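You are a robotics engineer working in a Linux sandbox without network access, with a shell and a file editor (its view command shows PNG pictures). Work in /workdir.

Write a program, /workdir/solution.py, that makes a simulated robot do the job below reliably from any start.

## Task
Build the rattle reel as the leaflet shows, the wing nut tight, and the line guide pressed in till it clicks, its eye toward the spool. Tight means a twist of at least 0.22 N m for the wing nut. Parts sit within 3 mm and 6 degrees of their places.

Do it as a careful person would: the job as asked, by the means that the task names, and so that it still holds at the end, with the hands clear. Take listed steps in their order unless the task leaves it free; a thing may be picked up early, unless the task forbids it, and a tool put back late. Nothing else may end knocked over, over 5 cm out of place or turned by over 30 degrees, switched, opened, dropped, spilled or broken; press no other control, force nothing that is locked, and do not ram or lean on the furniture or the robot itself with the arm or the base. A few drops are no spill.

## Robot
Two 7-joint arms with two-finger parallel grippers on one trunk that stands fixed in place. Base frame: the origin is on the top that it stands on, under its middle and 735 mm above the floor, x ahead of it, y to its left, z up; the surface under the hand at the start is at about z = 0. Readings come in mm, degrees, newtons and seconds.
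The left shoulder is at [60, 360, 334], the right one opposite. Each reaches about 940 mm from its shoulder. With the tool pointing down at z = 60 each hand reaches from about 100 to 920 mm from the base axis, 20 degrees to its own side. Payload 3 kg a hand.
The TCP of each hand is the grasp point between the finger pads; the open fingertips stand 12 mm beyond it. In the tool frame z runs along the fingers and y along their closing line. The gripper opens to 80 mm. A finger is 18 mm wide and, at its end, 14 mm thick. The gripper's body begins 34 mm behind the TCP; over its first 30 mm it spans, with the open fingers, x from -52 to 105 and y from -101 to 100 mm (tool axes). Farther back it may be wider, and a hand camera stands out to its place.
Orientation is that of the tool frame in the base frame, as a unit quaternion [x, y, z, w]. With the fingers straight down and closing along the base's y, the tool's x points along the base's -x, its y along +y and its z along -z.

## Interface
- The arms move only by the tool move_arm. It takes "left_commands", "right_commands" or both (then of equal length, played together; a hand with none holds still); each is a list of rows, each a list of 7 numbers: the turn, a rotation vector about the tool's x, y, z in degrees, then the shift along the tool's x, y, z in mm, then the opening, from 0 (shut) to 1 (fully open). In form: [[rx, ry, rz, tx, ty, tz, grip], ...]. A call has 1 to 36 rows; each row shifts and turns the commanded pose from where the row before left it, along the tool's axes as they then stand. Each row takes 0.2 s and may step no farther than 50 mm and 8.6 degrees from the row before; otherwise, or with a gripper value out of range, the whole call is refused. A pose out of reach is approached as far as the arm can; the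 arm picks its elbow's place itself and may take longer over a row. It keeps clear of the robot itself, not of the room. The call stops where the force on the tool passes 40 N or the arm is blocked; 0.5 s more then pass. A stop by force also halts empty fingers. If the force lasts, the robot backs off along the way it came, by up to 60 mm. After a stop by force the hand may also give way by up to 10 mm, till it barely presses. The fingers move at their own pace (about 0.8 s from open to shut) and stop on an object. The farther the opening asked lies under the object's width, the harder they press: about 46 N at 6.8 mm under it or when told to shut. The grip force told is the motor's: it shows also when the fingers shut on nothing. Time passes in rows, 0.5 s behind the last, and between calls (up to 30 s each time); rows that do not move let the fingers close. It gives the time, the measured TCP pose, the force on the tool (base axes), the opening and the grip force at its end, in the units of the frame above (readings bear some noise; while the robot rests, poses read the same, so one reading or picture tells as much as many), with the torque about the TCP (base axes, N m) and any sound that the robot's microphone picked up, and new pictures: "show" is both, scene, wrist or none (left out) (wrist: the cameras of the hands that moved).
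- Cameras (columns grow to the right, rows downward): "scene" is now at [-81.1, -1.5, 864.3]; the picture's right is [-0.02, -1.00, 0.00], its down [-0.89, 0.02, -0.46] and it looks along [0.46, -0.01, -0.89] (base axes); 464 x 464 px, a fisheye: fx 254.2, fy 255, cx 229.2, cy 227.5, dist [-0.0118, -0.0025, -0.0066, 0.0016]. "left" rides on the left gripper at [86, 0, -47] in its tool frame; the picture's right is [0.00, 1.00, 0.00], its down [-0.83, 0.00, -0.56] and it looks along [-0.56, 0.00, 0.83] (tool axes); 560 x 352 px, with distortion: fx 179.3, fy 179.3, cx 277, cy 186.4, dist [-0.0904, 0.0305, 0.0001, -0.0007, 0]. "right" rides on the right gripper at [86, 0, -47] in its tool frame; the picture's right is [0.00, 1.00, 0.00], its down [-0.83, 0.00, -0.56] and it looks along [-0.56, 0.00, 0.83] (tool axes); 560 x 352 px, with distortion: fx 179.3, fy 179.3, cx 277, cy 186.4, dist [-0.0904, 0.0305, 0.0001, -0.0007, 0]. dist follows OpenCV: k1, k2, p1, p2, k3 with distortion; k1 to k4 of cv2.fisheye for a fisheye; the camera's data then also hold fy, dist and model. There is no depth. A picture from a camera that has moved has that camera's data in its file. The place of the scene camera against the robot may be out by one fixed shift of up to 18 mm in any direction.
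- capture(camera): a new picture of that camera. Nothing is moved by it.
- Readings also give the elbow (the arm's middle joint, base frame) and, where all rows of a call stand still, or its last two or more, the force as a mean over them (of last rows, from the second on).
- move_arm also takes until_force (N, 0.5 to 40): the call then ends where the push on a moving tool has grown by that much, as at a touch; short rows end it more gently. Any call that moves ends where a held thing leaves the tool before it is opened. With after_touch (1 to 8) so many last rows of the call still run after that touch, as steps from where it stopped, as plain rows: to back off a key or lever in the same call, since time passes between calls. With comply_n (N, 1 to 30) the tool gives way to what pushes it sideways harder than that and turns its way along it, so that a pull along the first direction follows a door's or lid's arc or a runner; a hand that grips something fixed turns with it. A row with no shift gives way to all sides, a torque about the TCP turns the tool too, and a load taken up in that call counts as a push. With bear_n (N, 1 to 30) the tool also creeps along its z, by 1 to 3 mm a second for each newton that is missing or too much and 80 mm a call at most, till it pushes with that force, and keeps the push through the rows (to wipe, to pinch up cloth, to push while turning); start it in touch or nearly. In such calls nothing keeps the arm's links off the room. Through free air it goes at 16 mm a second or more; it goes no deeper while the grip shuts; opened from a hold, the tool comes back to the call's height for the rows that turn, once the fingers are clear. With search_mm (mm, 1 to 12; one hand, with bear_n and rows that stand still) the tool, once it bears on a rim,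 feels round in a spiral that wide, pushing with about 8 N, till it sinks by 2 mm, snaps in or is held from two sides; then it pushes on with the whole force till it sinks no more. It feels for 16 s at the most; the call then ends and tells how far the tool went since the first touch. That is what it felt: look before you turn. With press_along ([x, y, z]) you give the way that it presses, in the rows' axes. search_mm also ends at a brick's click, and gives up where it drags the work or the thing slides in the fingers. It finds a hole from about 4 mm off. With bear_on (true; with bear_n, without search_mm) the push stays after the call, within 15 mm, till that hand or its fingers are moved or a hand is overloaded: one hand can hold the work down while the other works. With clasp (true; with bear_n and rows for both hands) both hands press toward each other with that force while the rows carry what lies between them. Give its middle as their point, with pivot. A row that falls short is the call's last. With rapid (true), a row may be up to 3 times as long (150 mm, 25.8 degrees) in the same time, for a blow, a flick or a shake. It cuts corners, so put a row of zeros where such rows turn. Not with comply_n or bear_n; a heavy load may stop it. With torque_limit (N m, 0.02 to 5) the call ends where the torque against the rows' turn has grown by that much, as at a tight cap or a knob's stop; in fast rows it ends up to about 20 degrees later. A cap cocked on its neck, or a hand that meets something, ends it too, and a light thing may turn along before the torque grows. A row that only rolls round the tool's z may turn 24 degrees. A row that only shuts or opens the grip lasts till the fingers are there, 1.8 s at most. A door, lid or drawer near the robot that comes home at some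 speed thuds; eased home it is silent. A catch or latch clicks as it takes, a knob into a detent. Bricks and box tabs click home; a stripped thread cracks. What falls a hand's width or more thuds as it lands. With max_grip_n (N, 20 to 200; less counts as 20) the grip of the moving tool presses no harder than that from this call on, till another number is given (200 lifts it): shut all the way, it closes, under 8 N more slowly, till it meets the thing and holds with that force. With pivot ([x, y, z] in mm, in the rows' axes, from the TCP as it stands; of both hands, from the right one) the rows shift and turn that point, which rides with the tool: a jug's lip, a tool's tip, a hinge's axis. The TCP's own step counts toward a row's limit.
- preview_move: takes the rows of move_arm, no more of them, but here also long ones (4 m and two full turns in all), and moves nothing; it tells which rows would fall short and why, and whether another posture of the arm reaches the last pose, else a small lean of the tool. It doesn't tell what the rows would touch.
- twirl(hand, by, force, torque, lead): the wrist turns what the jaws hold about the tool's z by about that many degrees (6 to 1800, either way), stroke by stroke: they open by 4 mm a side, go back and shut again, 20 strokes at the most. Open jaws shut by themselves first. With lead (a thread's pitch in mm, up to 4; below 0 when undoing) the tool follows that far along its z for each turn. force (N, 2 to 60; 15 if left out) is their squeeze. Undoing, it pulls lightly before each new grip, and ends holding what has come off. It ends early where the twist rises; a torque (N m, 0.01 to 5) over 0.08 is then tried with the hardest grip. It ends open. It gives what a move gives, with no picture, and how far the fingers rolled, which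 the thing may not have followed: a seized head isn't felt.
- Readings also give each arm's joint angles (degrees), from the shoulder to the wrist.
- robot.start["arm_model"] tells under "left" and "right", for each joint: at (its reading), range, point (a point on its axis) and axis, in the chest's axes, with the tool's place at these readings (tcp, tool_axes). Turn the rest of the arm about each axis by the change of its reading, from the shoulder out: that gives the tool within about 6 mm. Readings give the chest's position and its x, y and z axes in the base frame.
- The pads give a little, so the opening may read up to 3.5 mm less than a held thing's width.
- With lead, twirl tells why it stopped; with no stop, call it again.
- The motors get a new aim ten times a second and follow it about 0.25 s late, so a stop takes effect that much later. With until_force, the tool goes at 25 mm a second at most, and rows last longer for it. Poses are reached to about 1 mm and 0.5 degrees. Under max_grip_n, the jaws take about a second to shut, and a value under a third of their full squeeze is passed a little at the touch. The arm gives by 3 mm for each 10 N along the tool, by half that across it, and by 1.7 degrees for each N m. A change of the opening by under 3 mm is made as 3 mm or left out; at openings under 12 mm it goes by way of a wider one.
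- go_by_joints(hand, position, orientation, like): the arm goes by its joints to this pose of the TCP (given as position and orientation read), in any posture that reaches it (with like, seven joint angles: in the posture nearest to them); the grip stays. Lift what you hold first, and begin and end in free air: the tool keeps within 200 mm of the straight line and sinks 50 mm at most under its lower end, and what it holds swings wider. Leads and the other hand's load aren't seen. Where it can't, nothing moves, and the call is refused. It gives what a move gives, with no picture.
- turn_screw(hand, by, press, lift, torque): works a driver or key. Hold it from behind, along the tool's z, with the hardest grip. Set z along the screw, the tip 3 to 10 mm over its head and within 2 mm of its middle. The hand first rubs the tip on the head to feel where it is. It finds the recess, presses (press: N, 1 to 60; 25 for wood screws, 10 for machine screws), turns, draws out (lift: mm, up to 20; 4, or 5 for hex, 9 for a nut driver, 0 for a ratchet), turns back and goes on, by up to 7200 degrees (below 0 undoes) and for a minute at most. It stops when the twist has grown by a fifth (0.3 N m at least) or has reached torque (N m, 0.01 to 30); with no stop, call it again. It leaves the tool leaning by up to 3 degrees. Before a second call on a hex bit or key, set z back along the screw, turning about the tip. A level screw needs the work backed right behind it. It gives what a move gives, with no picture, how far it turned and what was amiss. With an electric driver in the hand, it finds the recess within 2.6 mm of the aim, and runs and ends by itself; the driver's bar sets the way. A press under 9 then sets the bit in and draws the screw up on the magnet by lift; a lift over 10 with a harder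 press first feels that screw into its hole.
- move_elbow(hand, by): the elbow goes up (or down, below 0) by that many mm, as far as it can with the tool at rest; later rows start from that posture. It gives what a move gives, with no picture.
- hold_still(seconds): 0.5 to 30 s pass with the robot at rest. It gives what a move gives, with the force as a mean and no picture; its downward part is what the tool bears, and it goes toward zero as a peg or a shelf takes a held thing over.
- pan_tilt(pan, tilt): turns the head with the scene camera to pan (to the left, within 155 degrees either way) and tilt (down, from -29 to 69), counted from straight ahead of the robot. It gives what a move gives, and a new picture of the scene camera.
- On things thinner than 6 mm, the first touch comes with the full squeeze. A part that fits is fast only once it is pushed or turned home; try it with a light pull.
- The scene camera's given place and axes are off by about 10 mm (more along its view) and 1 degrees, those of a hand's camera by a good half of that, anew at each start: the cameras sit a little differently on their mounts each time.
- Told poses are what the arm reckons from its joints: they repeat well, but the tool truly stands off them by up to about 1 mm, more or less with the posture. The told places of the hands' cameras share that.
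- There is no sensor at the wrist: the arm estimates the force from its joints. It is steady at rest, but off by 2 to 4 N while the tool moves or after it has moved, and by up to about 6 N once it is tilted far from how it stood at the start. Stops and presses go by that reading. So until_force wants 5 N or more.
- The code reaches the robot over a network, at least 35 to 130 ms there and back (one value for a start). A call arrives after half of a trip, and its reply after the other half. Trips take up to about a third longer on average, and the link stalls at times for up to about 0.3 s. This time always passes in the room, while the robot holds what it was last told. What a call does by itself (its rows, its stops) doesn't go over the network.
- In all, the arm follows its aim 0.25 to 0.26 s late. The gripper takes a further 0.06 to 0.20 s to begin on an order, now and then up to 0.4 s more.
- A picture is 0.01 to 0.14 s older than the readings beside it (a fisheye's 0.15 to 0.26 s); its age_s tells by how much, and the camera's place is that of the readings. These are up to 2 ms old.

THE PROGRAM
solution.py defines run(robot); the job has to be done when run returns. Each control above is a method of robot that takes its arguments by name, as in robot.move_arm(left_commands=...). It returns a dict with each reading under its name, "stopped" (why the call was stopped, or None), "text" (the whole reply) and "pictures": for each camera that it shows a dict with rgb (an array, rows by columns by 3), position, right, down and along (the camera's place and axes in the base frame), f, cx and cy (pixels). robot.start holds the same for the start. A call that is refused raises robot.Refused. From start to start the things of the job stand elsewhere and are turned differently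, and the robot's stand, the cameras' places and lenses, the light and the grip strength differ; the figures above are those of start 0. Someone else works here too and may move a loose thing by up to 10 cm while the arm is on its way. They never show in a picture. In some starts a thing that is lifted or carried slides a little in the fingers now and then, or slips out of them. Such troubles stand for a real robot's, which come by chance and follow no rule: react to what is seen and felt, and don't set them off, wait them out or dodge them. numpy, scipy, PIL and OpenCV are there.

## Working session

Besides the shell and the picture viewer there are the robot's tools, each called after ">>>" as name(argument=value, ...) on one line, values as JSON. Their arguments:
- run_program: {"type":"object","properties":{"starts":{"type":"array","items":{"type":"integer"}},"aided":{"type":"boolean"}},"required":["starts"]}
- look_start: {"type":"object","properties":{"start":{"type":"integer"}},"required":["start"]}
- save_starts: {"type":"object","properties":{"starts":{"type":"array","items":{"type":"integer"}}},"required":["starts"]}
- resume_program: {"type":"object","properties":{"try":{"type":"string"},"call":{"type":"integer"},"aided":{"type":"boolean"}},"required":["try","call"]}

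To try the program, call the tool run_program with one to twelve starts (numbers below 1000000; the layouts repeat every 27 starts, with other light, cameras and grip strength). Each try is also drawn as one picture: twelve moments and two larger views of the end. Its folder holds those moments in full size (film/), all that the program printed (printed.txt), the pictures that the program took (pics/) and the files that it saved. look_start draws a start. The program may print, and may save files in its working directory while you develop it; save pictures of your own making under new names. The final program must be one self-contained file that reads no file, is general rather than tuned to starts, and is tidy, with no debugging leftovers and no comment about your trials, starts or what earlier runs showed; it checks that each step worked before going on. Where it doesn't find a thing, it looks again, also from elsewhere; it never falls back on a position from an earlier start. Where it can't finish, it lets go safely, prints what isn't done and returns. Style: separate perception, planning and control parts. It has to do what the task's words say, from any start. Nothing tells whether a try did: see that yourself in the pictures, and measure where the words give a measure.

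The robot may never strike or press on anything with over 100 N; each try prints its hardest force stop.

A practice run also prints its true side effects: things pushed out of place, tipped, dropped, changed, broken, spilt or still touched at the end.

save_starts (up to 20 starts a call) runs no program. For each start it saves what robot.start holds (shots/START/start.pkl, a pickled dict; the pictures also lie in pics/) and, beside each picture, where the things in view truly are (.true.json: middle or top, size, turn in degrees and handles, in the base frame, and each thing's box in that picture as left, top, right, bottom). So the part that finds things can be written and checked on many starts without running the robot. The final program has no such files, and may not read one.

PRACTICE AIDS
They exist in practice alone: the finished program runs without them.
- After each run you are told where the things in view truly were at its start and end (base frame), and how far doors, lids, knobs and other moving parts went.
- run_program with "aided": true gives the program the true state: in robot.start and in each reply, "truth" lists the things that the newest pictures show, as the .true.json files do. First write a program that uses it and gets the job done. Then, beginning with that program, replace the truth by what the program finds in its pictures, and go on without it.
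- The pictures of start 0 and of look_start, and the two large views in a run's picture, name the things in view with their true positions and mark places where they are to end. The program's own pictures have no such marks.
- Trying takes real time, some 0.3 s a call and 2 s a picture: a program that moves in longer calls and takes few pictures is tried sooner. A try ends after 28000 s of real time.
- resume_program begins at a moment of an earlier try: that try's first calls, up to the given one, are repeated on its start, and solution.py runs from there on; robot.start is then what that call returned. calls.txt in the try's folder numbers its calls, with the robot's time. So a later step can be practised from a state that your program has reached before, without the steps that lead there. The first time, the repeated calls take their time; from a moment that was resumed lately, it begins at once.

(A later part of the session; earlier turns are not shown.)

```bash
cd /workdir; cat src/g_job.py
```

```text
# ======================================================================================
# The job
# ======================================================================================

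class Step(NamedTuple):
    """One step of the leaflet. Heights are those of the part over its seat."""

    name: str
    carrier: str
    seats: list             # on the carrier
    rims: tuple             # the heights at which the part has to find its way in
    gap: float = 0.0        # the height at which it is let go
    fall: float = 0.0       # the greatest such height, where the hand has no room lower down
    fall_cost: float = 1.0

    @property
    def headroom(self):
        return self.rims[0] + 10


STEPS = [
    Step("spacer", "bracket", [(*AXLE_AT, 19)], (97,), fall=75, fall_cost=0.01),
    Step("bushing", "bracket", [(*AXLE_AT, 31)], (85,)),
    Step("red half", "bracket", [(*AXLE_AT, 31)], (85, 69), fall=16, fall_cost=0.03),
    Step("bell", "red half", [(*at, DISC_TOP) for at in BELL_PINS], (29, 11), gap=3, fall=8, fall_cost=0.1),
    Step("rung", "red half", [(*at, 4) for at in RUNG_HOLES], (8,), gap=3),
    Step("cream half", "red half", [(0, 0, 44)], (41, 25, 12)),
    Step("washer", "bracket", [(*AXLE_AT, 100)], (16,), fall=6, fall_cost=0.05),
    Step("wing nut", "bracket", [(*AXLE_AT, NUT_SEAT + THREAD)], (5.5,), gap=1.5),
    Step("guide", "bracket", [(*GUIDE_HOLE_AT, 10)], (9,), gap=3),
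]
SCATTERED = {"red half": 1, "cream half": 1, "bell": 3, "spacer": 1, "wing nut": 1}
SPARE_TRIES, FRUITLESS_SEARCHES, MOST_BALKS = 14, 3, 3
PRESSES = (22, 30, 36, 40)
# For each try at a seat: by how much a held part has to match better elsewhere to count as slid.
MARGINS = (0.25, 1.0, 0.1)

# Places of the hands over the board for a look at everything: x, y, z, heading, lean.
LOOKOUTS = {
    "right": [(200, -70, 190, -20, -25), (230, -10, 170, 90, -10), (200, -50, 190, 190, -20)],
    "left": [(-90, -20, 190, 180, -25), (-40, -50, 170, -90, -10), (20, -10, 190, 0, -25), (-60, -20, 190, 80, -15)],
}
SEARCH_SPOTS = [(x, y, 0) for y in (-60, -230, 90) for x in (0, -170, 170, -340, 340)]


class Scout:
    """Moves the cameras about to find things."""

    def __init__(self, rig):
        self.rig, self.scene, self.arms = rig, rig.scene, rig.arms
        self.last_seen, self.failures = {}, Counter()

    def look_out(self, hand):
        arm, views = self.arms[hand], []
        for x, y, z, heading, lean in LOOKOUTS[hand]:
            if self.rig.travel(arm, self.scene.board.pose @ Pose([x, y, z], tool_down(heading, lean)), floor=150):
                views.append(arm.look())
        return views

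    def survey(self):
        """Fixes the places of the board and of the cameras, and finds the parts."""
        scene = self.scene
        for arm in self.arms.values():
            arm.move([arm.aim.shifted(max(350 - arm.aim.p[2], 0) * EZ)])
        views = {hand: self.look_out(hand) or self.look_out(hand) for hand in LOOKOUTS}
        for hand in HANDS:
            board, bracket = scene.board.at(scene.board.pose), scene.bracket.at(scene.bracket.pose)
            if not views[hand] or calibrate(views[hand], board, bracket) < FOUND:
                raise Stuck(f"the {hand} hand's camera doesn't show the board")
            if hand == HANDS[0]:
                scene.board.pose, scene.bracket.pose = (b.pose.shifted(-board.pose.p[2] * EZ) for b in (board, bracket))
            self.arms[hand].correct(scene.bracket.pose.p - bracket.pose.p)
            for view in views[hand]:
                view.drift = view.drift + self.arms[hand].offset
            learn_board_colour(views[hand], scene)
        views = views["left"] + views["right"]
        scene.leaflet.pose = scene.board.pose @ LEAFLET_BEHIND_BOARD
        locate_leaflet(views, scene)
        scene.loose = [Body(SHAPES[name], scene.board.pose @ Pose(at), name) for name in HOLDERS for at in HOLDERS[name]]
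        for name, count in SCATTERED.items():
            self.turns_up(views, name, count)

    def looks_at(self, place, count, wanted=lambda pose: True, **kinds):
        """Views of the place from different sides, as they are taken."""
        headings = []
        for arm, pose in viewpoints(place, list(self.arms.values()), Relief(self.scene.solids()), **kinds):
            heading = twist_of(pose.R)
            if len(headings) < count and all(abs(wrap(heading - other)) > 70 for other in headings) and wanted(pose):
                if self.rig.travel(arm, pose):
                    headings.append(heading)
                    yield self.rig.look(arm, place)

    def looks_round(self, part):
        """Views from up to three sides where nothing stands before the part."""
        def unhidden(pose):
            points = part.pose(part.shape.corners)
            hidden = sum(body.hides(pose(CAMERA_IN_TOOL.p), points) for body in self.scene.solids(part))
            return np.mean(hidden == 0) > 0.45

        return self.looks_at(part.middle, 3, unhidden)

    def look_closely(self, part):
        """Takes what a near look finds round this candidate into the scene.

        It must not look more like another part, and a faint rod has to show the same pose as before.
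        """
        scene, views = self.scene, list(self.looks_round(part))
        for agreement, seen in scene.candidates(views, part.name, 1, near=part.middle, reach=32, least=0.35):
            same = np.linalg.norm(seen.middle - part.middle) < 2.5 and abs(seen.pose.axis @ part.pose.axis) > 0.995
            if (part.name not in RODS or agreement > SURE or same) and not scene.mistaken(views, seen, agreement):
                scene.loose.append(seen)
                return True
        scene.empty_spots.append((part.name, part.middle))
        return False

    def turns_up(self, views, name, count=1, **where):
        """Searches the views for so many parts, and looks closely at what isn't plain; tells whether all are found."""
        for agreement, part in self.scene.candidates(views, name, count + 1, **where):
            if agreement > PLAIN and name not in RODS and not self.scene.mistaken(views, part, agreement):
                self.scene.loose.append(part)
            elif not self.look_closely(part):
                continue
            count -= 1
            if count == 0:
                return True
        return False

    def find_near(self, name, spot):
        views = list(self.looks_at(np.array([*spot[:2], 60.0]), 3))
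        return self.turns_up(views, name, near=spot, reach=180, least=0.35)

    def find(self, name):
        """Looks for a part round where it was last seen, then from the lookouts, then spot by spot."""
        if self.failures[name] >= FRUITLESS_SEARCHES:
            raise Stuck(f"the {name} is nowhere to be seen")
        if not (name in self.last_seen and self.find_near(name, self.last_seen[name])
                or self.turns_up([view for hand in LOOKOUTS for view in self.look_out(hand)], name)
                or any(self.find_near(name, spot) for spot in self.scene.board.pose(SEARCH_SPOTS))):
            self.failures[name] += 1
            self.scene.empty_spots.clear()

    def find_missing(self):
        """Looks for each part that is neither fitted nor known to lie somewhere."""
        for step in STEPS:
            for _ in range(len(step.seats) - sum(body.name == step.name for body in self.scene.loose + self.scene.built)):
                self.find(step.name)

    def verify(self, arm, part, felt):
        """Checks, from other sides if need be, that the part sits in its place; felt says that it was felt to."""
        scene, views = self.scene, []
        for view in itertools.chain([self.rig.look(arm, part.middle)], self.looks_round(part)):
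            views.append(view)
            if scene.shows(view, part):
                return
        hanging = scene.hanging(views, part)
        if hanging:
            scene.loose.append(hanging)
        if hanging or scene.search(views, part.name, near=part.middle, reach=200, least=SURE) or not felt:
            scene.built.remove(part)
            self.last_seen[part.name] = part.middle
            raise Mishap(f"the {part.name} didn't stay in its place")
        print(f"The {part.name} was felt to go in, but can't be seen there.")

    def inspect_rungs(self):
        """Looks down on the spool; a rung that doesn't stand upright in its hole counts as loose again."""
        scene = self.scene
        views = list(self.looks_at(scene.axle + 70 * EZ, 2, heights=(68,), leans=(-35,), ahead=30))
        scene.refit_spool(views)
        for rung in [body for body in scene.built if body.name == "rung"]:
            share, seen = scene.stance_of(views, rung)
            if views and (share < 0.5 or seen.pose.tilt > 5):
                scene.built.remove(rung)
                scene.loose += [seen] * (share >= 0.5)
                self.last_seen["rung"] = rung.middle
                raise Mishap("a rung doesn't stand upright")


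class Builder:
    """Takes the leaflet's steps one by one."""

    def __init__(self, robot, board_pose):
        self.scene = Scene(board_pose)
        self.rig = Rig(robot, self.scene)
        self.scout = Scout(self.rig)
        self.arms = list(self.rig.arms.values())
        self.tight, self.clicked, self.balks = False, False, Counter()

    def free_seats(self, step):
        seats = [self.scene.fitted(step.carrier).pose @ Pose(at) for at in step.seats]
        taken = [body.pose.p for body in self.scene.built if body.name == step.name]
        return [seat for seat in seats if all(np.linalg.norm(seat.p - p) > 12 for p in taken)]

    def goal_of(self, step):
        seats = self.free_seats(step)
        if step.name == "bell":
            seats.sort(key=lambda seat: np.linalg.norm(seat.p - self.rig.arms["right"].chain.shoulder))
        yaws = range(0, 360, 15 if step.name == "wing nut" else PERIODS.get(step.name, 15))
        costs = [0.0, 4.0] if step.name == "guide" else [0.0] * len(yaws)
        return Goal([seats[0] @ Pose(R=turn(EZ, yaw)) for yaw in yaws], costs, step.fall, step.fall_cost)

    def choose(self, step, goal):
        """Choices for one of the step's parts; a part that no hand can get at is pushed out of its place."""
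        parts = sorted((part for part in self.scene.loose if part.name == step.name), key=lambda part: self.balks[part])
        parts = [part for part in parts if part.lowest > goal.seats[0].p[2] - 10] or parts[:3]
        for roundabout in (False, True):
            plans = [plan(part, goal, self.scene, self.arms, roundabout, balked=self.balks[part] == 1)
                     for part in parts if self.balks[part] < MOST_BALKS]
            choices = min(filter(None, plans), key=lambda way: way.best().cost + 5 * self.balks[way.part], default=None)
            if choices and (roundabout or choices.best().cost < EASY_ENOUGH):
                return choices
        if parts:
            self.shove(parts[0])
        raise Mishap(f"no {step.name} lies where a hand can take it")

    def shove(self, part):
        """Pushes a part out of a place where it can't be taken, and leaves it to be looked for again."""
        self.scout.last_seen[part.name] = part.middle
        for arm, opening, start, end in shoves(part, self.scene, self.arms)[:30]:
            arm.opening = opening
            if self.rig.travel(arm, start.shifted(max(part.highest + 32 - start.p[2], 60) * EZ), [start, end]):
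                self.rig.look(arm, part.middle)
                arm.shove(start, end)
                self.scout.last_seen[part.name] = part.middle + end.p - start.p
                break
        self.scene.loose.remove(part)

    def fetch(self, choices, headroom):
        """Takes the part in a hand by the best transfer that the arm can follow; gives that, or None."""
        scene, rig, part = self.scene, self.rig, choices.part
        for _ in range(24):
            transfer = choices.best()
            if transfer is None:
                break
            arm, grip = rig.arms[transfer.hand], transfer.grip
            pick, place = part.pose @ grip.pose, transfer.seat @ grip.pose
            arm.opening = grip.width + ROOM_TO_TAKE
            if not rig.travel(arm, pick.shifted((max(part.highest + 32, 82) - pick.p[2]) * EZ), [pick]):
                choices.reject(transfer, placing=False)
            elif not rig.can_carry(arm, pick, place.shifted(headroom * EZ), place.shifted(transfer.fall * EZ)):
                choices.reject(transfer, placing=True)
            else:
                self.scout.last_seen[part.name] = part.middle
                if not scene.confirm(rig.look(arm, part.middle), part):
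                    raise Mishap(f"the {part.name} isn't where it was")
                if np.linalg.norm((part.pose @ grip.pose).p - pick.p) > 3.5:
                    raise Mishap(f"the {part.name} lies a little off")
                if not rig.can_take(arm, part, grip):
                    choices.reject(transfer, placing=False)
                    continue
                taken = arm.take(part, grip)
                scene.loose.remove(part)
                if not taken:
                    scene.empty_spots.append((part.name, part.middle))
                    raise Mishap(f"the fingers missed the {part.name}")
                return transfer
        for arm in self.arms:
            rig.park(arm)
        return None

    def check_hold(self, arm):
        if not arm.holds():
            name, arm.held = arm.held.name, None
            self.scout.last_seen[name] = arm.pose.p
            arm.set_opening(arm.grip.width + ROOM_TO_LEAVE)
            raise Slip(f"the {name} slipped out of the fingers")

    def carry(self, arm, seat, headroom):
        self.check_hold(arm)
        place = seat @ arm.held.pose.inverse()
        arrived = self.rig.travel(arm, place.shifted(headroom * EZ))
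        self.check_hold(arm)
        if not arrived:
            raise Mishap(f"the arm didn't get there with the {arm.held.name}")

    def put_aside(self, arm, transfer):
        part = arm.held
        self.carry(arm, transfer.seat, transfer.fall + 25)
        arm.lower(transfer.seat @ part.pose.inverse(), end=transfer.fall - 0.5)
        arm.let_go()
        arm.rise(62, 20.0)
        part = part.at(landed(part, transfer.seat))
        self.scout.last_seen[part.name] = part.middle
        self.scene.loose.append(part)
        self.scene.confirm(self.rig.look(arm, part.middle), part)

    def free_hand(self, arm):
        """Puts down what the hand still holds after a mishap."""
        part, = arm.load()
        goal = goal_aside(part, self.scene, self.arms, held=True)
        grip = arm.grip._replace(pose=arm.held.pose.inverse())
        choices = Choices(part, goal, self.scene, [arm], [grip], held=True) if goal.seats else None
        while arm.held:
            transfer = choices and choices.best()
            if not transfer:
                raise Stuck(f"there is no place to put the {part.name} down")
            try:
                self.put_aside(arm, transfer)
            except Mishap:
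                choices.reject(transfer, placing=True)

    def study_hold(self, arm, view, margin):
        """Finds how the part sits in the fingers; the hand rises for that if something hides the part."""
        held, = arm.load()
        hidden = len(visible_edges(view, held, self.scene.solids())[0]) < 0.85 * len(visible_edges(view, held)[0])
        if hidden:
            arm.rise(55, 20.0)
            view = arm.look()
            held, = arm.load()
        self.check_hold(arm)
        refit_held(view, held, arm.grip, self.scene.solids(), margin)
        arm.held.pose = arm.pose.inverse() @ held.pose
        if hidden:
            arm.move([arm.aim.shifted(-55 * EZ)], step=15.0)

    def align(self, arm, step, seat, margin):
        """Brings the held part over its seat and looks at it; gives the height at which it is to be let go."""
        scene, carrier = self.scene, self.scene.fitted(step.carrier)
        self.carry(arm, carrier.pose @ seat, step.headroom)
        view = self.rig.look(arm, carrier.pose(seat.p) + step.rims[0] * EZ)
        if step.carrier == "red half":
            scene.refit_spool([view], arm.load())
        self.study_hold(arm, view, margin)
        place, width = carrier.pose @ seat @ arm.held.pose.inverse(), round(arm.width)
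        cost, fall = room_cost(Relief(scene.solids()), place, finger_points(width + ROOM_TO_LEAVE, width),
                               max(step.fall, step.gap) + 2.5, step.fall_cost)
        if np.isinf(cost) or not arm.can_follow([place.shifted(fall * EZ)]):
            raise Mishap(f"the {step.name} has slid too far in the fingers")
        return max(fall, step.gap)

    def work_down(self, arm, step, seat):
        """Lets the cream half right itself where it has stopped, and turns it afresh while it hangs on the rungs."""
        for spin in (0, 0, 3, -3, 0, 6, -6, 0):
            half, = arm.load()
            start = half.pose.p
            arm.let_go()
            self.scene.follow_down(self.rig.look(arm, half.middle), half, seat)
            if half.pose.p[2] < seat.p[2] + 4:
                return
            arm.move([arm.aim.shifted(half.pose.p - start)], step=4.0)
            if not arm.pinch(half, arm.grip):
                break
            arm.rise(4)
            self.study_hold(arm, self.rig.look(arm, half.middle), MARGINS[0])
            place = seat @ Pose(R=turn(EZ, spin)) @ arm.held.pose.inverse()
            arm.move([Pose([*place.p[:2], arm.aim.p[2]], place.R)], swing=4.0)
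            arm.lower(place, step.rims)
        arm.let_go()
        raise Stuck("the cream half won't go onto the rungs")

    def bring_in(self, arm, step, seat):
        """Takes the held part into this seat on its carrier."""
        carrier, hold = self.scene.fitted(step.carrier), arm.held.pose
        for margin in MARGINS:
            arm.held.pose = hold
            end = self.align(arm, step, seat, margin)
            inside = arm.insert(carrier.pose @ seat, step.rims, end, snug="half" in step.name)
            self.check_hold(arm)
            if inside:
                break
            arm.rise(step.headroom - arm.height_over(carrier.pose @ seat))
        else:
            raise Mishap(f"the {step.name} won't go in")
        if step.name == "guide":
            self.clicked = arm.press(carrier.pose @ seat @ arm.held.pose.inverse(), PRESSES)
        elif step.name == "cream half" and arm.height_over(carrier.pose @ seat) > 2.5:
            self.work_down(arm, step, carrier.pose @ seat)

    def fit_part(self, arm, step, transfer):
        """Fits the held part and checks that it sits there; one that slips out over its seat may have dropped into it."""
        carrier, place = self.scene.fitted(step.carrier), transfer.seat @ transfer.grip.pose
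        seat, felt = carrier.pose.inverse() @ transfer.seat, True
        try:
            self.bring_in(arm, step, seat)
        except Slip:
            felt = False
            if np.linalg.norm((arm.pose.p - place.p)[:2]) > 25:
                raise
        arm.let_go()
        self.scene.built.append(Body(SHAPES[step.name], carrier.pose @ seat, step.name))
        arm.rise(max(place.p[2] + step.headroom, 150, arm.aim.p[2]) - arm.aim.p[2], 20.0)
        self.scout.verify(arm, self.scene.built[-1], felt)

    def place_part(self, step):
        """One move of the step's part: to its seat if it can go there, else aside."""
        if step.name == "cream half":
            self.scout.inspect_rungs()
        goal = self.goal_of(step)
        choices = self.choose(step, goal)
        transfer = self.fetch(choices, step.headroom if choices.goal is goal else 40)
        self.balks[choices.part] += transfer is None
        if transfer and choices.goal is goal:
            self.fit_part(self.rig.arms[transfer.hand], step, transfer)
        elif transfer:
            self.put_aside(self.rig.arms[transfer.hand], transfer)

    def tighten(self):
        """Screws the wing nut down from where it sits on its thread."""
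        nut, home = self.scene.fitted("wing nut"), self.scene.axle[2] + NUT_SEAT
        for arm, grasp in screwing_poses(nut, self.arms):
            arm.opening = 40.0
            if self.rig.travel(arm, grasp.shifted(45 * EZ), [grasp]):
                self.rig.look(arm, nut.middle)
                tight, turned = arm.screw_down(grasp, nut.pose.p[2] - home)
                arm.rise(45)
                self.scene.refit_nut(self.rig.look(arm, nut.middle), max(nut.pose.p[2] - turned * PITCH / 360, home))
                self.scout.verify(arm, nut, tight)
                self.tight = tight and nut.pose.p[2] < home + 3.5
                break
        if not self.tight:
            raise Mishap("the wing nut isn't tight on the washer")

    def push_guide(self):
        """Presses on the guide's eye with the shut fingers."""
        guide = self.scene.fitted("guide")
        top = np.array([*guide.pose.p[:2], guide.highest])
        for arm, pose in viewpoints(top, self.arms, Relief(self.scene.solids(guide)), (FINGERTIP + 8,), (0,)):
            arm.opening = 0.0
            if self.rig.travel(arm, pose.shifted(20 * EZ), [pose]):
                arm.clicked = False
                arm.move([pose], step=5.0)
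                self.clicked = arm.press(pose.shifted(-8 * EZ), PRESSES)
                arm.rise(60, 20.0)
                return

    def move_away(self, part):
        """Puts a part where it is clearly easier to take."""
        trouble = trouble_to_take(part, self.scene, self.arms)
        limit = max(trouble - 2, AWKWARD)
        choices = detour(part, self.scene, self.arms, lambda: trouble_to_take(part, self.scene, self.arms) < limit)
        transfer = choices and self.fetch(choices, 40)
        if transfer:
            self.put_aside(self.rig.arms[transfer.hand], transfer)
        elif trouble > TOO_HARD:
            self.shove(part)

    def attempt(self, action, *arguments):
        """Runs the action once all parts are accounted for; after a mishap, it frees the hands."""
        self.scout.find_missing()
        try:
            action(*arguments)
        except Mishap as mishap:
            print(f"Trying again: {mishap}.")
            for arm in self.arms:
                if arm.held:
                    self.free_hand(arm)

    def make_room(self):
        """Moves the later parts that lie awkwardly to better places, while the spool isn't yet in the way."""
        for name in ("wing nut", "bell", "cream half"):
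            for attempt in range(SCATTERED[name] + 3):
                self.scout.find_missing()
                awkward = [part for part in self.scene.loose
                           if part.name == name and trouble_to_take(part, self.scene, self.arms) > AWKWARD]
                if not awkward:
                    break
                self.attempt(self.move_away, awkward[attempt % len(awkward)])

    def steps_left(self):
        return [step for step in STEPS if sum(body.name == step.name for body in self.scene.built) < len(step.seats)]

    def build(self):
        self.scout.survey()
        self.assemble()

    def assemble(self):
        tries = Counter()
        while steps := self.steps_left():
            step = steps[0]
            tries[step.name] += 1
            if tries[step.name] > SPARE_TRIES + 2 * len(step.seats):
                raise Stuck(f"the work doesn't get on to the {step.name}")
            if step.name == "red half" and tries[step.name] == 1:
                self.make_room()
            if step.name == "guide" and not self.tight:
                self.attempt(self.tighten)
            else:
                self.attempt(self.place_part, step)
        if not self.clicked:
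            self.push_guide()

    def withdraw(self):
        """Sets down what is still in a hand, right below it, and takes the hands out of the way."""
        for arm in self.arms:
            if arm.held:
                arm.lower(arm.aim.shifted(-arm.load()[0].lowest * EZ))
                arm.let_go()
                arm.rise(40)
        for arm in sorted(self.arms, key=lambda arm: arm.parked):
            self.rig.park(arm)

    def undone(self):
        return ([f"the {step.name} isn't fitted" for step in self.steps_left()] +
                ["the wing nut isn't tight"] * (not self.tight) + ["the guide hasn't clicked"] * (not self.clicked))


def locate_board(robot):
    """The board's pose from the head's camera, which looks about if need be."""
    picture = robot.start["pictures"]["scene"]
    for pan, tilt in ((-30, 60), (30, 60), (0, 45), (-70, 55), (70, 55), (0, 65)):
        if pose := find_board(View(picture, Mount())):
            return pose
        picture = robot.pan_tilt(pan=pan, tilt=tilt)["pictures"]["scene"]
    return None


def run(robot):
    board_pose = locate_board(robot)
    if board_pose is None:
        print("Not done: the parts board is nowhere to be seen, and nothing is built.")
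        return
    builder = Builder(robot, board_pose)
    for work in (builder.build, builder.withdraw):
        try:
            work()
        except (Stuck, robot.Refused) as trouble:
            print(f"Stopping: {trouble}.")
    undone = builder.undone()
    print(f"Not done: {'; '.join(undone)}." if undone else "The reel is built.")
```

```bash
cd /workdir; cat src/f_control.py
```

```text
# ======================================================================================
# Control
# ======================================================================================

class Stuck(Exception):
    """A step that the robot can't do."""


class Mishap(Exception):
    """Something that went wrong, which a new try may put right."""


class Slip(Mishap):
    """A part has left the fingers."""


class Arm:
    """One arm: its readings, the pose that it was last told, and its camera."""

    TIGHT = 0.55  # N m as read; the reading may be 0.2 over the true twist

    def __init__(self, robot, hand):
        self.robot, self.hand = robot, hand
        self.mount, self.chain = Mount(), Chain(robot.start, hand)
        self.held, self.grip, self.parked, self.clicked = None, None, False, False
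        self.offset = np.zeros(3)
        self.read(robot.start)
        self.aim = self.pose
        self.opening = FULL_OPENING if self.width > 75 else self.width

    def read(self, reply):
        def reading(name):
            return np.array(reply[f"{self.hand}_{name}"], float)

        self.reply = reply
        self.pose = Pose(reading("position") + self.offset, Rotation.from_quat(reading("orientation")).as_matrix())
        self.width = float(reading("width"))
        self.force, self.torque = reading("wrist_force"), reading("wrist_torque")
        self.joints = reading("joint angles")
        self.clicked |= any(sound in str(reply.get("heard")) for sound in ("click", "snap"))

    def rows_through(self, poses, step=48.0, swing=8.4):
        """Rows that lead from the aim through the poses, each with the aim that it leaves."""
        rows, start = [], self.aim
        for goal in poses:
            spin = Rotation.from_matrix(start.R.T @ goal.R).as_rotvec(degrees=True)
            count = int(max(np.linalg.norm(goal.p - start.p) / step, np.linalg.norm(spin) / swing)) + 1
            shift, R = (goal.p - start.p) / count, Rotation.from_rotvec(spin / count, degrees=True).as_matrix()
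            for _ in range(count):
                row = [*(spin / count), *(shift @ start.R), self.opening / FULL_OPENING]
                start = Pose(start.p + shift, start.R @ R)
                rows.append(([float(x) for x in row], start))
        return rows

    def send(self, rows, **options):
        self.read(self.robot.move_arm(**{f"{self.hand}_commands": rows}, **options))
        return not self.reply["stopped"] and "out of reach" not in self.reply["text"]

    def move(self, poses, step=48.0, swing=8.4, **options):
        """Goes through the poses; tells whether the arm got to the end."""
        rows = self.rows_through(poses, step, swing)
        for first in range(0, len(rows), 36):
            chunk = rows[first:first + 36]
            before, self.aim = self.aim, chunk[-1][1]
            if not self.send([row for row, _ in chunk], **options):
                self.resume_from_stop(before)
                return False
            self.follow_reading()
        return True

    def resume_from_stop(self, before):
        if "row's line" in (self.reply["stopped"] or "") and np.allclose(before.R, self.aim.R, atol=1e-3):
            way = unit(self.aim.p - before.p)
            self.aim = self.aim.shifted(way * (way @ (self.pose.p - self.aim.p)))
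            if np.linalg.norm(self.aim.p - self.pose.p) < 2.0:
                return
        self.aim = self.pose

    def follow_reading(self):
        """Draws the reckoned aim toward the reading: in free air the arm keeps that close to it."""
        spin = Rotation.from_matrix(self.pose.R @ self.aim.R.T).as_rotvec()
        gap = self.pose.p - self.aim.p
        if np.linalg.norm(self.force) < 6.0:
            self.aim = Pose(self.pose.p - np.clip(0.7 * gap, -0.45, 0.45),
                            Rotation.from_rotvec(0.25 * spin).as_matrix() @ self.aim.R)

    def can_follow(self, poses):
        stride = len(poses) // 16 + 1
        poses = poses[:2] + poses[2:-3:stride] + poses[2:][-3:]
        rows = [row for row, _ in self.rows_through(poses, step=600.0, swing=90.0)]
        try:
            return "fall short" not in self.robot.preview_move(**{f"{self.hand}_commands": rows})["text"]
        except self.robot.Refused:
            return False

    def take_posture(self, joints):
        """Goes to about these joint angles, through free air; tells whether it got there."""
        if np.abs(self.joints - joints).max() < 15:
            return True
        goal = self.chain.pose_at(joints)
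        try:
            self.read(self.robot.go_by_joints(hand=self.hand, position=goal.p.tolist(), like=list(joints),
                                              orientation=Rotation.from_matrix(goal.R).as_quat().tolist()))
        except self.robot.Refused:
            return False
        self.aim = self.pose
        return not self.reply["stopped"]

    def spare_forearm(self, things):
        """Lifts an elbow that has sunk, if the forearm would near things as the hand goes down; False on a stop."""
        postures = np.vstack([self.chain.postures([self.pose])[0], self.joints])
        upright_elbow, elbow = self.chain.forward(postures)[0][:, 3, 2]
        if elbow < upright_elbow - 40 and Relief(things).rise(self.chain.link_points(postures), -1)[1] > -self.pose.p[2]:
            self.read(self.robot.move_elbow(hand=self.hand, by=float(upright_elbow - elbow)))
            self.aim = self.pose
        return not self.reply["stopped"]

    def still_row(self):
        return [0.0] * 6 + [self.opening / FULL_OPENING]

    def set_opening(self, opening, **options):
        self.opening = float(np.clip(opening, 0, FULL_OPENING))
        self.send([self.still_row()] * 2, **options)

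    def rise(self, by, step=5.0):
        """Goes straight up, slowly at first."""
        slow = [self.aim.shifted(k * EZ) for k in (4, 8, 12) if k < by]
        return self.move([*slow, self.aim.shifted(by * EZ)], step=step)

    def lower(self, goal, rims=(), end=0.0, up=EZ):
        """Feels its way down to end mm over the goal, slowest near the rims; gives how far it fell short."""
        heights = [max(self.aim.p[2] - goal.p[2], end + 0.1)]
        while heights[-1] > end:
            near = min(abs(heights[-1] - 1 - rim) for rim in (*rims, 0)) < 4
            heights.append(max(heights[-1] - (1.5 if near else 4.5), end))
        self.move([goal.shifted(height * up / up[2]) for height in heights[1:]], until_force=8)
        return self.pose.p[2] - goal.p[2] - end

    def take(self, part, grip):
        """Comes down on the part from right above it, pinches it and lifts it; tells whether it has it."""
        pick, self.clicked = part.pose @ grip.pose, False
        up = part.pose.axis if part.pose.tilt < 25 else EZ
        self.move([pick.shifted((part.highest + 18 - pick.p[2]) * up / up[2])])
        if self.lower(pick, up=up) < 2.5 and self.pinch(part, grip):
            self.move([self.aim.shifted(10 * up), self.aim.shifted(10 * up + 16 * EZ)], step=5.0)
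            return True
        self.rise(part.highest + 30 - self.aim.p[2], 10.0)
        return False

    def pinch(self, part, grip):
        """Shuts the fingers on the part, and opens them again unless they find its width; tells which."""
        pose = self.pose.inverse() @ part.pose
        self.set_opening(0)
        if -4.5 < self.width - grip.width < 3.5 and self.width > 1.0:
            self.held = part.at(pose.shifted(-pose(grip.pinch)[1] * EY))
            self.grip = grip._replace(width=self.width)
            return True
        self.set_opening(max(grip.width, self.width) + ROOM_TO_TAKE)
        return False

    def holds(self):
        return self.width > max(self.grip.width - 5.0, 1.0)

    def let_go(self):
        self.set_opening(self.grip.width + 1 + ROOM_TO_LEAVE)
        self.held = None

    def height_over(self, seat):
        """How far the held part is over its seat."""
        return self.pose(self.held.pose.p)[2] - seat.p[2]

    def insert(self, seat, rims, end, snug):
        """Lowers the held part over its rims, pecking about where it meets one; tells whether it is in.

        The pecks go farthest along the pads, where the part may have slid unseen. A snug part may bind
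        as soon as it enters its second rim, and would then pull out what it sits on.
        """
        place, deep = seat @ self.held.pose.inverse(), rims[1] - 0.8 if snug else rims[-1] - 4.0
        frame = turn(EZ, twist_of(place.R))
        shifts = [r * toward(a + first) for r, first in ((0.9, 0), (1.7, 30)) for a in (0, 180, 60, 240, 120, 300)]
        shifts += [side * r * EX for r in (2.6, 3.8, 5.0) for side in (1, -1)]
        self.move([place.shifted((rims[0] + 4) * EZ)], step=4.0)
        self.lower(place, rims, end)
        for shift in [*shifts, None]:
            height = self.height_over(seat)
            caught = height < rims[0] - 4.0 and (shift is None or np.linalg.norm(shift) > 2)
            if not self.holds() or not self.reply["stopped"] or height < max(end + 1.0, deep) or caught:
                return self.holds()
            if shift is not None:
                peck = place.shifted(frame @ shift)
                self.move([Pose([*p[:2], self.pose.p[2] + 3], place.R) for p in (self.aim.p, peck.p)])
                self.lower(peck, rims, end)
        return False

    def press(self, place, forces):
        """Presses down past the place, each time harder, till something clicks; tells whether it did."""
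        for force in forces:
            if not self.clicked:
                self.move([place.shifted(-22 * EZ)], step=1.5, until_force=force)
        return self.clicked

    def shove(self, start, end):
        """Comes down, and pushes what lies before the fingers as far as it goes easily."""
        if self.lower(start) < 2.5:
            self.move([end], step=5.0, until_force=8)
            self.move([self.aim.shifted(4 * unit(start.p - end.p))])
        self.rise(70, 20.0)

    def roll(self, by, rest=0, **options):
        """Turns the tool clockwise about its own axis, and rests for some rows; gives how far it got."""
        before, count = twist_of(self.pose.R), int(np.ceil(by / 12))
        self.send([[0, 0, by / count, 0, 0, 0, self.opening / FULL_OPENING]] * count + [self.still_row()] * rest, **options)
        self.aim = self.pose
        return by / 2 + wrap(before - twist_of(self.pose.R) - by / 2)

    def stroke(self, **options):
        """Turns the pinched nut as far as the wrist has room, in small steps once it resists; gives (tight, how far)."""
        room = max(self.chain.roll_sense * (self.joints[6] - self.chain.limits[:, 6].mean()) + 75, 5.0)
        turned = self.roll(room, torque_limit=0.25, **options)
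        for _ in range(40):
            if (self.torque[2] > 0.2 or self.reply["stopped"]) and turned < room + 50:
                turned += self.roll(3, rest=3)
                if self.torque[2] > self.TIGHT:
                    return True, turned
            elif turned < room - 3:
                turned += self.roll(room - turned, torque_limit=0.25)
        return False, turned

    def screw_down(self, grasp, depth):
        """Turns a wing nut down by up to that depth, from this pose of the tool on it; gives (tight, how far)."""
        tight, total, start = False, 0.0, grasp.shifted(EZ)
        if self.lower(start) > 2.5:
            return tight, total
        for stroke in range(20):
            self.move([start])
            self.set_opening(0)
            pinched = self.width > 12
            if pinched:
                tight, turned = self.stroke(**({"bear_n": 5} if stroke in (0, 1, 14) else {}))
                total += turned
            self.set_opening(50)
            self.aim = self.pose
            if tight or not pinched:
                break
            over = Pose(grasp.p + (1 - min(total * PITCH / 360, depth)) * EZ, tool_down(twist_of(self.pose.R)))
            start = over @ Pose(R=turn(EZ, -180))
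            self.move([over, over @ Pose(R=turn(EZ, -90)), start])
        return tight, total

    def look(self):
        self.send([self.still_row()], show="wrist")
        view = View(self.reply["pictures"][self.hand], self.mount, self.pose.shifted(-self.offset), self.width)
        view.drift = self.offset.copy()
        return view

    def correct(self, offset):
        """Takes note of how far the tool truly stands off its told place."""
        self.pose, self.aim = self.pose.shifted(offset - self.offset), self.aim.shifted(offset - self.offset)
        self.offset = offset.copy()

    def load(self):
        return [] if self.held is None else [self.held.at(self.pose @ self.held.pose)]

    def cloud(self):
        """Points on the hand and on what it holds, in the tool's frame."""
        held = [] if self.held is None else [self.held.pose(self.held.shape.skin(4.0))]
        opening = round(max(self.width, self.opening))
        return np.vstack([palm_points(), finger_points(opening, opening), *held])


class Rig:
    """Both arms, moved round the things of the scene; one is parked while the other works."""

    # Joint angles clear of the board: to set off from, and to wait in. Waiting, the right arm turns its
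    # shoulder edgewise to the board, which leaves the left hand the most room.
    READY = {"left": (15, -33, 0, 136, 0, 78, 0), "right": (-20, -10, 0, 128, 0, 62, 0)}
    WAITING = {"left": READY["left"], "right": (40, -22, -125, 100, -20, 85, 0)}
    CRUISE = 85.0

    def __init__(self, robot, scene):
        self.scene = scene
        self.arms = {hand: Arm(robot, hand) for hand in HANDS}

    def travel(self, arm, goal, then=(), floor=CRUISE):
        """Takes the hand to the goal by a clear way, if it can then go on and back up; tells whether it got there."""
        for other in self.arms.values():
            if other is not arm:
                self.park(other)
        if arm.parked:
            arm.take_posture(self.READY[arm.hand])
        return self.drive(arm, goal, [*then, goal.shifted(max(170 - goal.p[2], 1) * EZ)], floor)

    def ways(self, arm, start, joints, goal, cloud, floor=CRUISE):
        hubs = [self.scene.board.pose([x, 0, 0]) for x in (0, 200)] + [arm.chain.shoulder + 430 * EX]
        return routes(arm.chain, joints, start, goal, cloud, Relief(self.scene.solids()), floor, hubs)

    def drive(self, arm, goal, then, floor):
        for way in self.ways(arm, arm.aim, arm.joints, goal, arm.cloud(), floor):
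            if arm.can_follow(way + list(then)):
                arm.parked = False
                return arm.move(way[:-1]) and arm.spare_forearm(self.scene.solids()) and arm.move(way[-1:])
        return False

    def can_take(self, arm, part, grip):
        """Whether the arm, which stands over the part, has the reach and the room for this grip."""
        pick, fingers = part.pose @ grip.pose, finger_points(grip.width + ROOM_TO_TAKE, grip.width)
        return np.isfinite(room_cost(Relief(self.scene.solids(part)), pick, fingers, 1.5, 0)[0]) and arm.can_follow([pick])

    def can_carry(self, arm, pick, above, place):
        """Whether the arm, which stands over the pick, can go on from there to the place."""
        ways = self.ways(arm, pick, arm.joints, above, arm.cloud(), self.CRUISE + 50)
        return any(arm.can_follow([pick, *way, place]) for way in ways)

    def look(self, arm, focus):
        """A picture from the hand, whose place is put right by the board and the bracket in it."""
        view = arm.look()
        self.scene.register(view, focus, arm.load())
        arm.correct(view.drift)
        return view

    def unwind(self, arm):
        """Gets an arm out of a cramped posture: high up by any way, and from there joint by joint."""
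        ready = self.READY[arm.hand]
        for way in escapes(arm.aim, arm.cloud(), Relief(self.scene.solids())):
            if arm.can_follow(way):
                return arm.move(way) and (arm.take_posture(ready) or self.drive(arm, arm.chain.pose_at(ready), (), 150.0))
        return False

    def park(self, arm):
        arm.parked = arm.parked or self.drive(arm, arm.chain.pose_at(self.READY[arm.hand]), (), 150.0) or self.unwind(arm)
        if not arm.parked:
            raise Stuck(f"the {arm.hand} arm can't get out of the way")
        arm.take_posture(self.WAITING[arm.hand])
```

```bash
cd /workdir; sed -n 1,300p src/e_plan.py
```

```text
# ======================================================================================
# Planning: room, reach and routes
# ======================================================================================

class Relief:
    """The height of all that stands on the table, on a 1 mm grid, grown sideways by some margins."""

    MARGINS = (1, 3, 6, 12)
    CORNER, CELLS = np.array([-250.0, -950.0]), np.array([1350, 1600])

    def __init__(self, bodies):
        hulls = [body.pose(hull) for body in bodies for hull in body.shape.hulls]
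        hulls.sort(key=lambda hull: hull[:, 2].max())
        levels = [np.zeros(self.CELLS[::-1], np.float32) for _ in self.MARGINS]
        for hull in hulls:
            outline = cv2.convexHull(np.rint((hull[:, :2] - self.CORNER) * 8).astype(np.int32))
            top = max(float(hull[:, 2].max()), 0.0)
            for margin, level in zip(self.MARGINS, levels):
                cv2.fillConvexPoly(level, outline, top, cv2.LINE_8, 3)
                if margin > 1:
                    cv2.polylines(level, [outline], True, top, 2 * margin - 1, cv2.LINE_8, 3)
        self.levels = np.array(levels).reshape(len(levels), -1)

    def rise(self, points, margins=slice(None)):
        """How far a cloud of points (or each of many) must rise to be clear, for each margin; below 0: room to spare."""
        col, row = (np.clip(points[..., k] - self.CORNER[k] + 0.5, 0, self.CELLS[k] - 1).astype(int) for k in (0, 1))
        return (self.levels[margins].take(row * self.CELLS[0] + col, -1) - points[..., 2]).max(-1)


@functools.lru_cache(maxsize=None)
def palm_points():
    """Points on the hand behind the fingers, with some room to spare."""
    shape = Shape().solid_box((-22, -103, -62), (22, 103, -32)).solid_box((-32, -103, -104), (32, 103, -62))
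    shape.solid_box((-56, -19, -90), (-22, 19, -43.5))
    shape.solid_box((-35, -12, -8), (35, 12, 8), Pose([55, 0, -80.5], turn(EY, -21)))
    shape.solid_box((-16, -17, -16), (16, 17, 17), Pose([92.4, 0, -67], turn(EY, -34)))
    wrist = Shape().solid_cylinder(52, -180, -104).solid_box((-34, -94, -160), (34, 94, -104))
    points = np.vstack([shape.skin(6.0), wrist.skin(10.0)])
    return points[np.minimum(shape.distance(points + 2 * EZ), wrist.distance(points + 2 * EZ)) > -1.5]


@functools.lru_cache(maxsize=64)
def finger_points(opening, shut):
    """Points on all that the fingers sweep from the opening to where they shut."""
    shape = Shape()
    for side in (-1, 1):
        inner, outer = side * shut / 2, side * opening / 2
        shape.solid_box((-9, inner, -6.5), (9, outer + side * 14.5, FINGERTIP))
        shape.solid_box((-10.5, inner + side * 8, -14), (10.5, outer + side * 21, -6.5))
        shape.solid_box((-10.5, inner + side * 12, -34), (10.5, outer + side * 26.5, -14))
    return shape.skin(3.0)


class Chain:
    """An arm's joints: in what posture it holds a pose of the tool, and how hard that is."""

    BOWL = np.array([turn(toward(a), tip) @ -EZ for tip, step in ((0, 360), (30, 60), (60, 36), (90, 30))
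                     for a in range(0, 360, step)])
    # Spots on the hand, and how far the robot keeps each from the axis of an arm's base; its mast is thinner.
    SPOTS = np.array([(0, 0, -169), (0, 73, -65), (0, -73, -65), (88, 0, -69), (-6, 0, -55), (0, 0, 0)])
    DISTANCES = np.array([151, 138, 138, 127, 157, 115]) - np.array([[0], [0], [70]])

    def __init__(self, start, hand):
        model = start["arm_model"][hand]
        chest = Pose(start["chest position"], np.array(start["chest axes"]).T)
        self.rest, self.limits = np.array(model["at"], float), np.array(model["range"], float).T
        self.points, self.axes = chest(model["point"]), np.array(model["axis"]) @ chest.R.T
        self.tool = chest @ Pose(model["tcp"], np.array(model["tool_axes"]).T)
        self.shoulder = self.points[0]
        self.pillars = self.shoulder * np.array([(1, 1, 0), (1, -1, 0), (0, 0, 0)])
        self.roll_sense = -np.sign(self.axes[6] @ self.tool.axis)

    def forward(self, joints):
        """Points and axes of the joints, and places and axes of the tool, for rows of joint angles."""
        R, t = np.tile(np.eye(3), (len(joints), 1, 1)), np.zeros((len(joints), 3))
        points, axes = [], []
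        for k in range(7):
            points.append(R @ self.points[k] + t)
            axes.append(R @ self.axes[k])
            spin = Rotation.from_rotvec(axes[k] * (joints[:, [k]] - self.rest[k]), degrees=True).as_matrix()
            R, t = spin @ R, points[k] + np.einsum("nij,nj->ni", spin, t - points[k])
        return np.stack(points, 1), np.stack(axes, 1), R @ self.tool.p + t, R @ self.tool.R

    def pose_at(self, joints):
        return Pose(*(tool[0] for tool in self.forward(np.array([joints], float))[2:]))

    def postures(self, poses):
        """Joint angles for the poses with the elbow up, and a strain that is infinite out of reach."""
        p, R = np.array([pose.p for pose in poses]), np.array([pose.R for pose in poses])
        joints = np.tile([0.0, 15.0, 0.0, 120.0, 0.0, 45.0, 0.0], (len(poses), 1))
        bearing = np.array([self.bearing(pose) - self.bearing(self.tool) for pose in poses])
        twist = np.array([twist_of(pose.R) - twist_of(self.tool.R) for pose in poses])
        joints[:, 0] = self.rest[0] + self.axes[0, 2] * bearing
        joints[:, 6] = self.rest[6] + self.roll_sense * (twist - bearing)
        for _ in range(25):
            points, axes, at, facing = self.forward(joints)
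            miss = np.c_[p - at, 300 * Rotation.from_matrix(R @ facing.transpose(0, 2, 1)).as_rotvec()]
            J = np.concatenate([np.cross(axes, at[:, None] - points), 300 * axes], 2) * [[1], [1], [0], *[[1]] * 4]
            pull = np.linalg.solve(J.transpose(0, 2, 1) @ J + 150 * np.eye(6), miss[:, :, None])
            joints += np.clip(np.degrees(J @ pull)[:, :, 0], -20, 20)
            joints[:, 3] = joints[:, 3].clip(30, 185)
        middle = self.limits.mean(0)
        joints[:, 6] = middle[6] + wrap(joints[:, 6] - middle[6])
        room = np.minimum(joints - self.limits[0], self.limits[1] - joints)
        room[:, 3] = np.minimum(room[:, 3] + 1, joints[:, 3] - 38)
        strain = 1.5 * (np.maximum(1 - room / [20, 20, 20, 14, 60, 20, 60], 0) ** 2).sum(1)
        leeway = self.leeways(poses).min(1)
        strain += (np.maximum(14 - leeway, 0) / 12) ** 2 + 0.3 * np.maximum(2 - leeway, 0)
        return joints, np.where((np.linalg.norm(miss, axis=1) < 3) & (room.min(1) > 2) & (leeway > -4), strain, np.inf)

    def leeways(self, poses):
        """For each pose, how much nearer the hand may come to each of the robot's pillars."""
        spots = np.array([pose(self.SPOTS) for pose in poses]) * [1, 1, 0]
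        return (np.linalg.norm(spots[:, None] - self.pillars[:, None], axis=3) - self.DISTANCES).min(2)

    def skirt(self, way):
        """The way, bent round the pillars between its ends."""
        for k, pillar in enumerate(self.pillars):
            lacks = np.maximum(25 - self.leeways(way)[:, k], 0)
            lacks[[0, -1]] = 0
            way = [pose.shifted(lack * toward(heading_of(pose.p - pillar))) for pose, lack in zip(way, lacks)]
        return way

    def bearing(self, pose):
        return heading_of(pose([0, 0, -210]) - self.shoulder)

    def link_points(self, joints, swivels=(0,)):
        """For each posture, points on the underside of the wrist and the forearm, swivelled about the tool's axis."""
        points, axes, _, _ = self.forward(joints)
        wrist, flange, up, across = points[:, 5], points[:, 6], self.roll_sense * axes[:, 4], axes[:, 5]
        head = flange + axes[:, 6] * ((wrist - flange) * axes[:, 6]).sum(1, keepdims=True)
        balls = [(head, 60), (wrist + 220 * up, 60), (wrist + 290 * up, 60), (points[:, 3], 70)]
        for swivel in swivels:
            spin = Rotation.from_rotvec(swivel * axes[:, 6], degrees=True)
            balls += [(head + spin.apply(wrist - head + along * up - aside * across), 54)
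                      for along, aside in ((0, -5), (0, 40), (0, 85), (70, 80), (140, 55))]
        return np.concatenate([centre[:, None] + r * self.BOWL for centre, r in balls], 1)

    def link_cost(self, joints, relief):
        """What it costs that the links are near to things; the arm picks its swivel itself."""
        upright_rise, any_rise = (relief.rise(self.link_points(joints, swivels), -1) for swivels in ((0,), (-50, -25, 25, 50)))
        return np.where(upright_rise > -5, np.inf, 7 * np.clip(any_rise / 15 + 0.7, 0, 1))


def twist_of(R):
    """The heading of a tool, once it is swung back to point straight down."""
    return heading_of(turn_between(R[:, 2], -EZ) @ -R[:, 0])


def sweep(chain, start, goal, roll):
    """Poses from start to goal, turning the way round in which the last joint rolls by about roll."""
    wanted = chain.roll_sense * roll + chain.bearing(goal) - chain.bearing(start)
    first = twist_of(start.R)
    twist = wanted + wrap(twist_of(goal.R) - first - wanted)
    swings = [Rotation.from_matrix(turn_between(-EZ, pose.axis)).as_rotvec() for pose in (start, goal)]
    count = 1 + int(max(np.linalg.norm(goal.p - start.p) / 42, abs(twist) / 7.5,
                        np.degrees(np.linalg.norm(swings[1] - swings[0])) / 7.5))
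    return [Pose(start.p + t * (goal.p - start.p),
                 Rotation.from_rotvec((1 - t) * swings[0] + t * swings[1]).as_matrix() @ tool_down(first + t * twist))
            for t in np.arange(1, count + 1) / count]


def routes(chain, joints, start, goal, cloud, relief, floor, hubs):
    """Ways from start to goal that go up, across and down, clear of everything; the shortest first.

    None of them folds the elbow to its end: the arm gets round that by postures which it can't leave.
    """
    first_fold = chain.postures([start])[0][0, 3]
    for hub in [None, *hubs]:
        stops = [goal]
        if hub is not None:
            halfway = sweep(chain, start, goal, chain.postures([goal])[0][0, 6] - joints[6])
            stops.insert(0, Pose([*hub[:2], max(start.p[2], goal.p[2])], tool_down(twist_of(halfway[len(halfway) // 2].R))))
        way, roll = [start], joints[6]
        for stop, posture in zip(stops, chain.postures(stops)[0]):
            way += sweep(chain, way[-1], stop, posture[6] - roll)
            roll = posture[6]
        way = chain.skirt(way)
        links, points = chain.link_points(chain.postures(way)[0], (-50, 0, 50)), np.array([pose(cloud) for pose in way])
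        rises = [relief.rise(points, -1) + 10, floor - points[:, :, 2].min(1), relief.rise(links, -1) + 15]
        heights = maximum_filter1d([pose.p[2] for pose in way] + np.max(rises, 0), 3)
        ends = np.linspace(max(start.p[2], heights[0]), max(goal.p[2], heights[-1]), len(way))
        level = np.maximum(ends, np.minimum(np.maximum.accumulate(heights), np.maximum.accumulate(heights[::-1])[::-1]))
        way = [Pose([*pose.p[:2], z], pose.R) for pose, z in zip(way, level)] + [goal]
        if level.max() < 460 and chain.postures(way)[0][:, 3].max() < max(chain.limits[1, 3], first_fold + 1):
            yield way


def escapes(start, cloud, relief):
    """Clear ways from the start to high above the table that begin with a step to one side; the shortest first."""
    for reach, rise, heading in itertools.product((40, 120, 250), (120, 60, 30, 0), range(0, 360, 45)):
        lifted = start.shifted(rise * EZ)
        if relief.rise(lifted(cloud) + np.linspace(0, reach, 30)[:, None, None] * toward(heading), 2).max() < -3:
            aside = lifted.shifted(reach * toward(heading))
            yield [lifted, aside, aside.shifted(max(300 - aside.p[2], 0) * EZ)]


# ======================================================================================
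# Planning: grips
# ======================================================================================

class Hold(NamedTuple):
    """Where a part is pinched to be fitted."""

    width: float            # between the pads
    height: float           # of the pinch on the part's axis
    depth: float            # of the pinch along the fingers, from the TCP
    first: float = 0.0      # a heading of the tool, in the part's frame, that it can be pinched from
    period: int = 15        # of these headings
    shallow: float = 2.0    # by how much the pinch may be nearer to the fingertips
    lean: float = 0.0       # the best one; below 0 the camera looks down on the part and sees how it is turned


# The hubs of the halves have facets, and turn in the fingers unless they are pinched on two of them.
HOLDS = {
    "spacer": Hold(24, 7, 7),
    "bushing": Hold(12.5, 60, 4),
    "red half": Hold(22, 38.5, 6, 7.5),
    "bell": Hold(14, 10.5, 7),
    "rung": Hold(9.9, 45, 6),
    "cream half": Hold(26, 20, 6.5, 7.5),
    "washer": Hold(26, 1.5, 7.5, shallow=4.3),
    "wing nut": Hold(17.8, 5.8, 8, 0, 180),
    "guide": Hold(12.6, 33, 5, shallow=3.5, lean=-43),
}
# Other pinches, the best first: the spot, the width, and the axis of the part along which the fingers close.
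PINCHES = {
    "spacer": [((0, 0, 6), 24, 0), ((0, 0, 6), 12, 2)],
    "bushing": [*(((0, 0, z), 12.5, 0) for z in (50, 19, 34.5, 62, 7)), ((0, 0, 34.5), 66, 2)],
    "bell": [((0, 0, 9), 15, 0), ((0, 0, 5), 16, 0), ((0, 0, 8.9), 17.8, 2)],
    "rung": [*(((0, 0, z), 9.9, 0) for z in (37, 15, 26, 45, 7)), ((0, 0, 26), 50, 2)],
    "wing nut": [((0, 0, 14.1), 40.7, 0), ((0, 0, 5.8), 17.8, 1), ((14, 0, 14.5), 3.8, 1), ((-14, 0, 14.5), 3.8, 1)],
    "guide": [*(((0, 0, z), 12.6, closing) for closing in (1, 0) for z in (31, 20)), ((0, 0, 30.5), 61, 2)],
}
SKEWS = {"spacer": (18, -18), "bell": (22, -22, 45, -45), "wing nut": (18, -18)}
LEANS = (0, 10, -10, 20, -20, 31, -31, 43, -43, 54, -54, 66, -66)
ROUGH_LEANS = (*LEANS[:9], 15, -15, 25, -25)
ROOM_TO_TAKE, ROOM_TO_LEAVE = 14.0, 8.0
AWKWARD, EASY_ENOUGH, TOO_HARD = 4.0, 8.0, 28.0
SPOOL_ROOM = 122.0
ROUND_ABOUT = np.array([r * toward(a) for r in np.linspace(0, 1, 6) for a in range(0, 360, 20)])


class Grip(NamedTuple):
    """The tool and the middle of the pinch, in the frame of the part that is held."""

    pose: Pose
    pinch: np.ndarray
    width: float
    cost: float = 0.0


class Goal(NamedTuple):
    """The poses in which a part may be put down, each with a cost."""

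    seats: list
    costs: list
    fall: float = 0.0       # how far above the seat it may be let go
    fall_cost: float = 0.1  # for each mm of that


class Transfer(NamedTuple):
    """One way to take a part to its goal."""

    hand: str
    grip: Grip
    seat: Pose
    fall: float
    cost: float


@functools.lru_cache(maxsize=None)
def fitting_grips(name):
    """All grips by the part's hold in which only the pads touch it."""
    hold, grips = HOLDS[name], []
    hand = np.vstack([finger_points(hold.width + ROOM_TO_TAKE, hold.width + 3.6), palm_points()])
    for lean, side, shallow in itertools.product(LEANS, (0, 2.5, -2.5, 4.5, -4.5, 6, -6), (0, hold.shallow)):
        clear = {}
        for heading in np.arange(hold.first, 360, hold.period):
            R = tool_down(heading, lean)
            pose = Pose(hold.height * EZ - R @ [side, 0, hold.depth + shallow], R)
            alike = heading % PERIODS.get(name, hold.period)
            if alike not in clear:
                clear[alike] = SHAPES[name].distance(pose(hand)).min() > 1.45
            if clear[alike]:
                cost = abs(lean - hold.lean) / 25 + (side / 4) ** 2 + 0.3 * shallow
                grips.append(Grip(pose, hold.height * EZ, hold.width, cost))
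    return grips


def pinches_of(part, scene):
    """Pinches of a part as it lies, each with its cost, the ground under the fingers and a skew.

    A short part may be pinched askew, where the hand has no room to stand square to it.
    """
    ground, ledge = (scene.ground(part.middle + reach * ROUND_ABOUT).max() for reach in (0, 30))
    pinches = [(*pinch, 0.7 * rank, ground) for rank, pinch in enumerate(PINCHES.get(part.name, ()))]
    if part.name == "spacer" and part.pose.tilt > 45 and ledge > ground:
```

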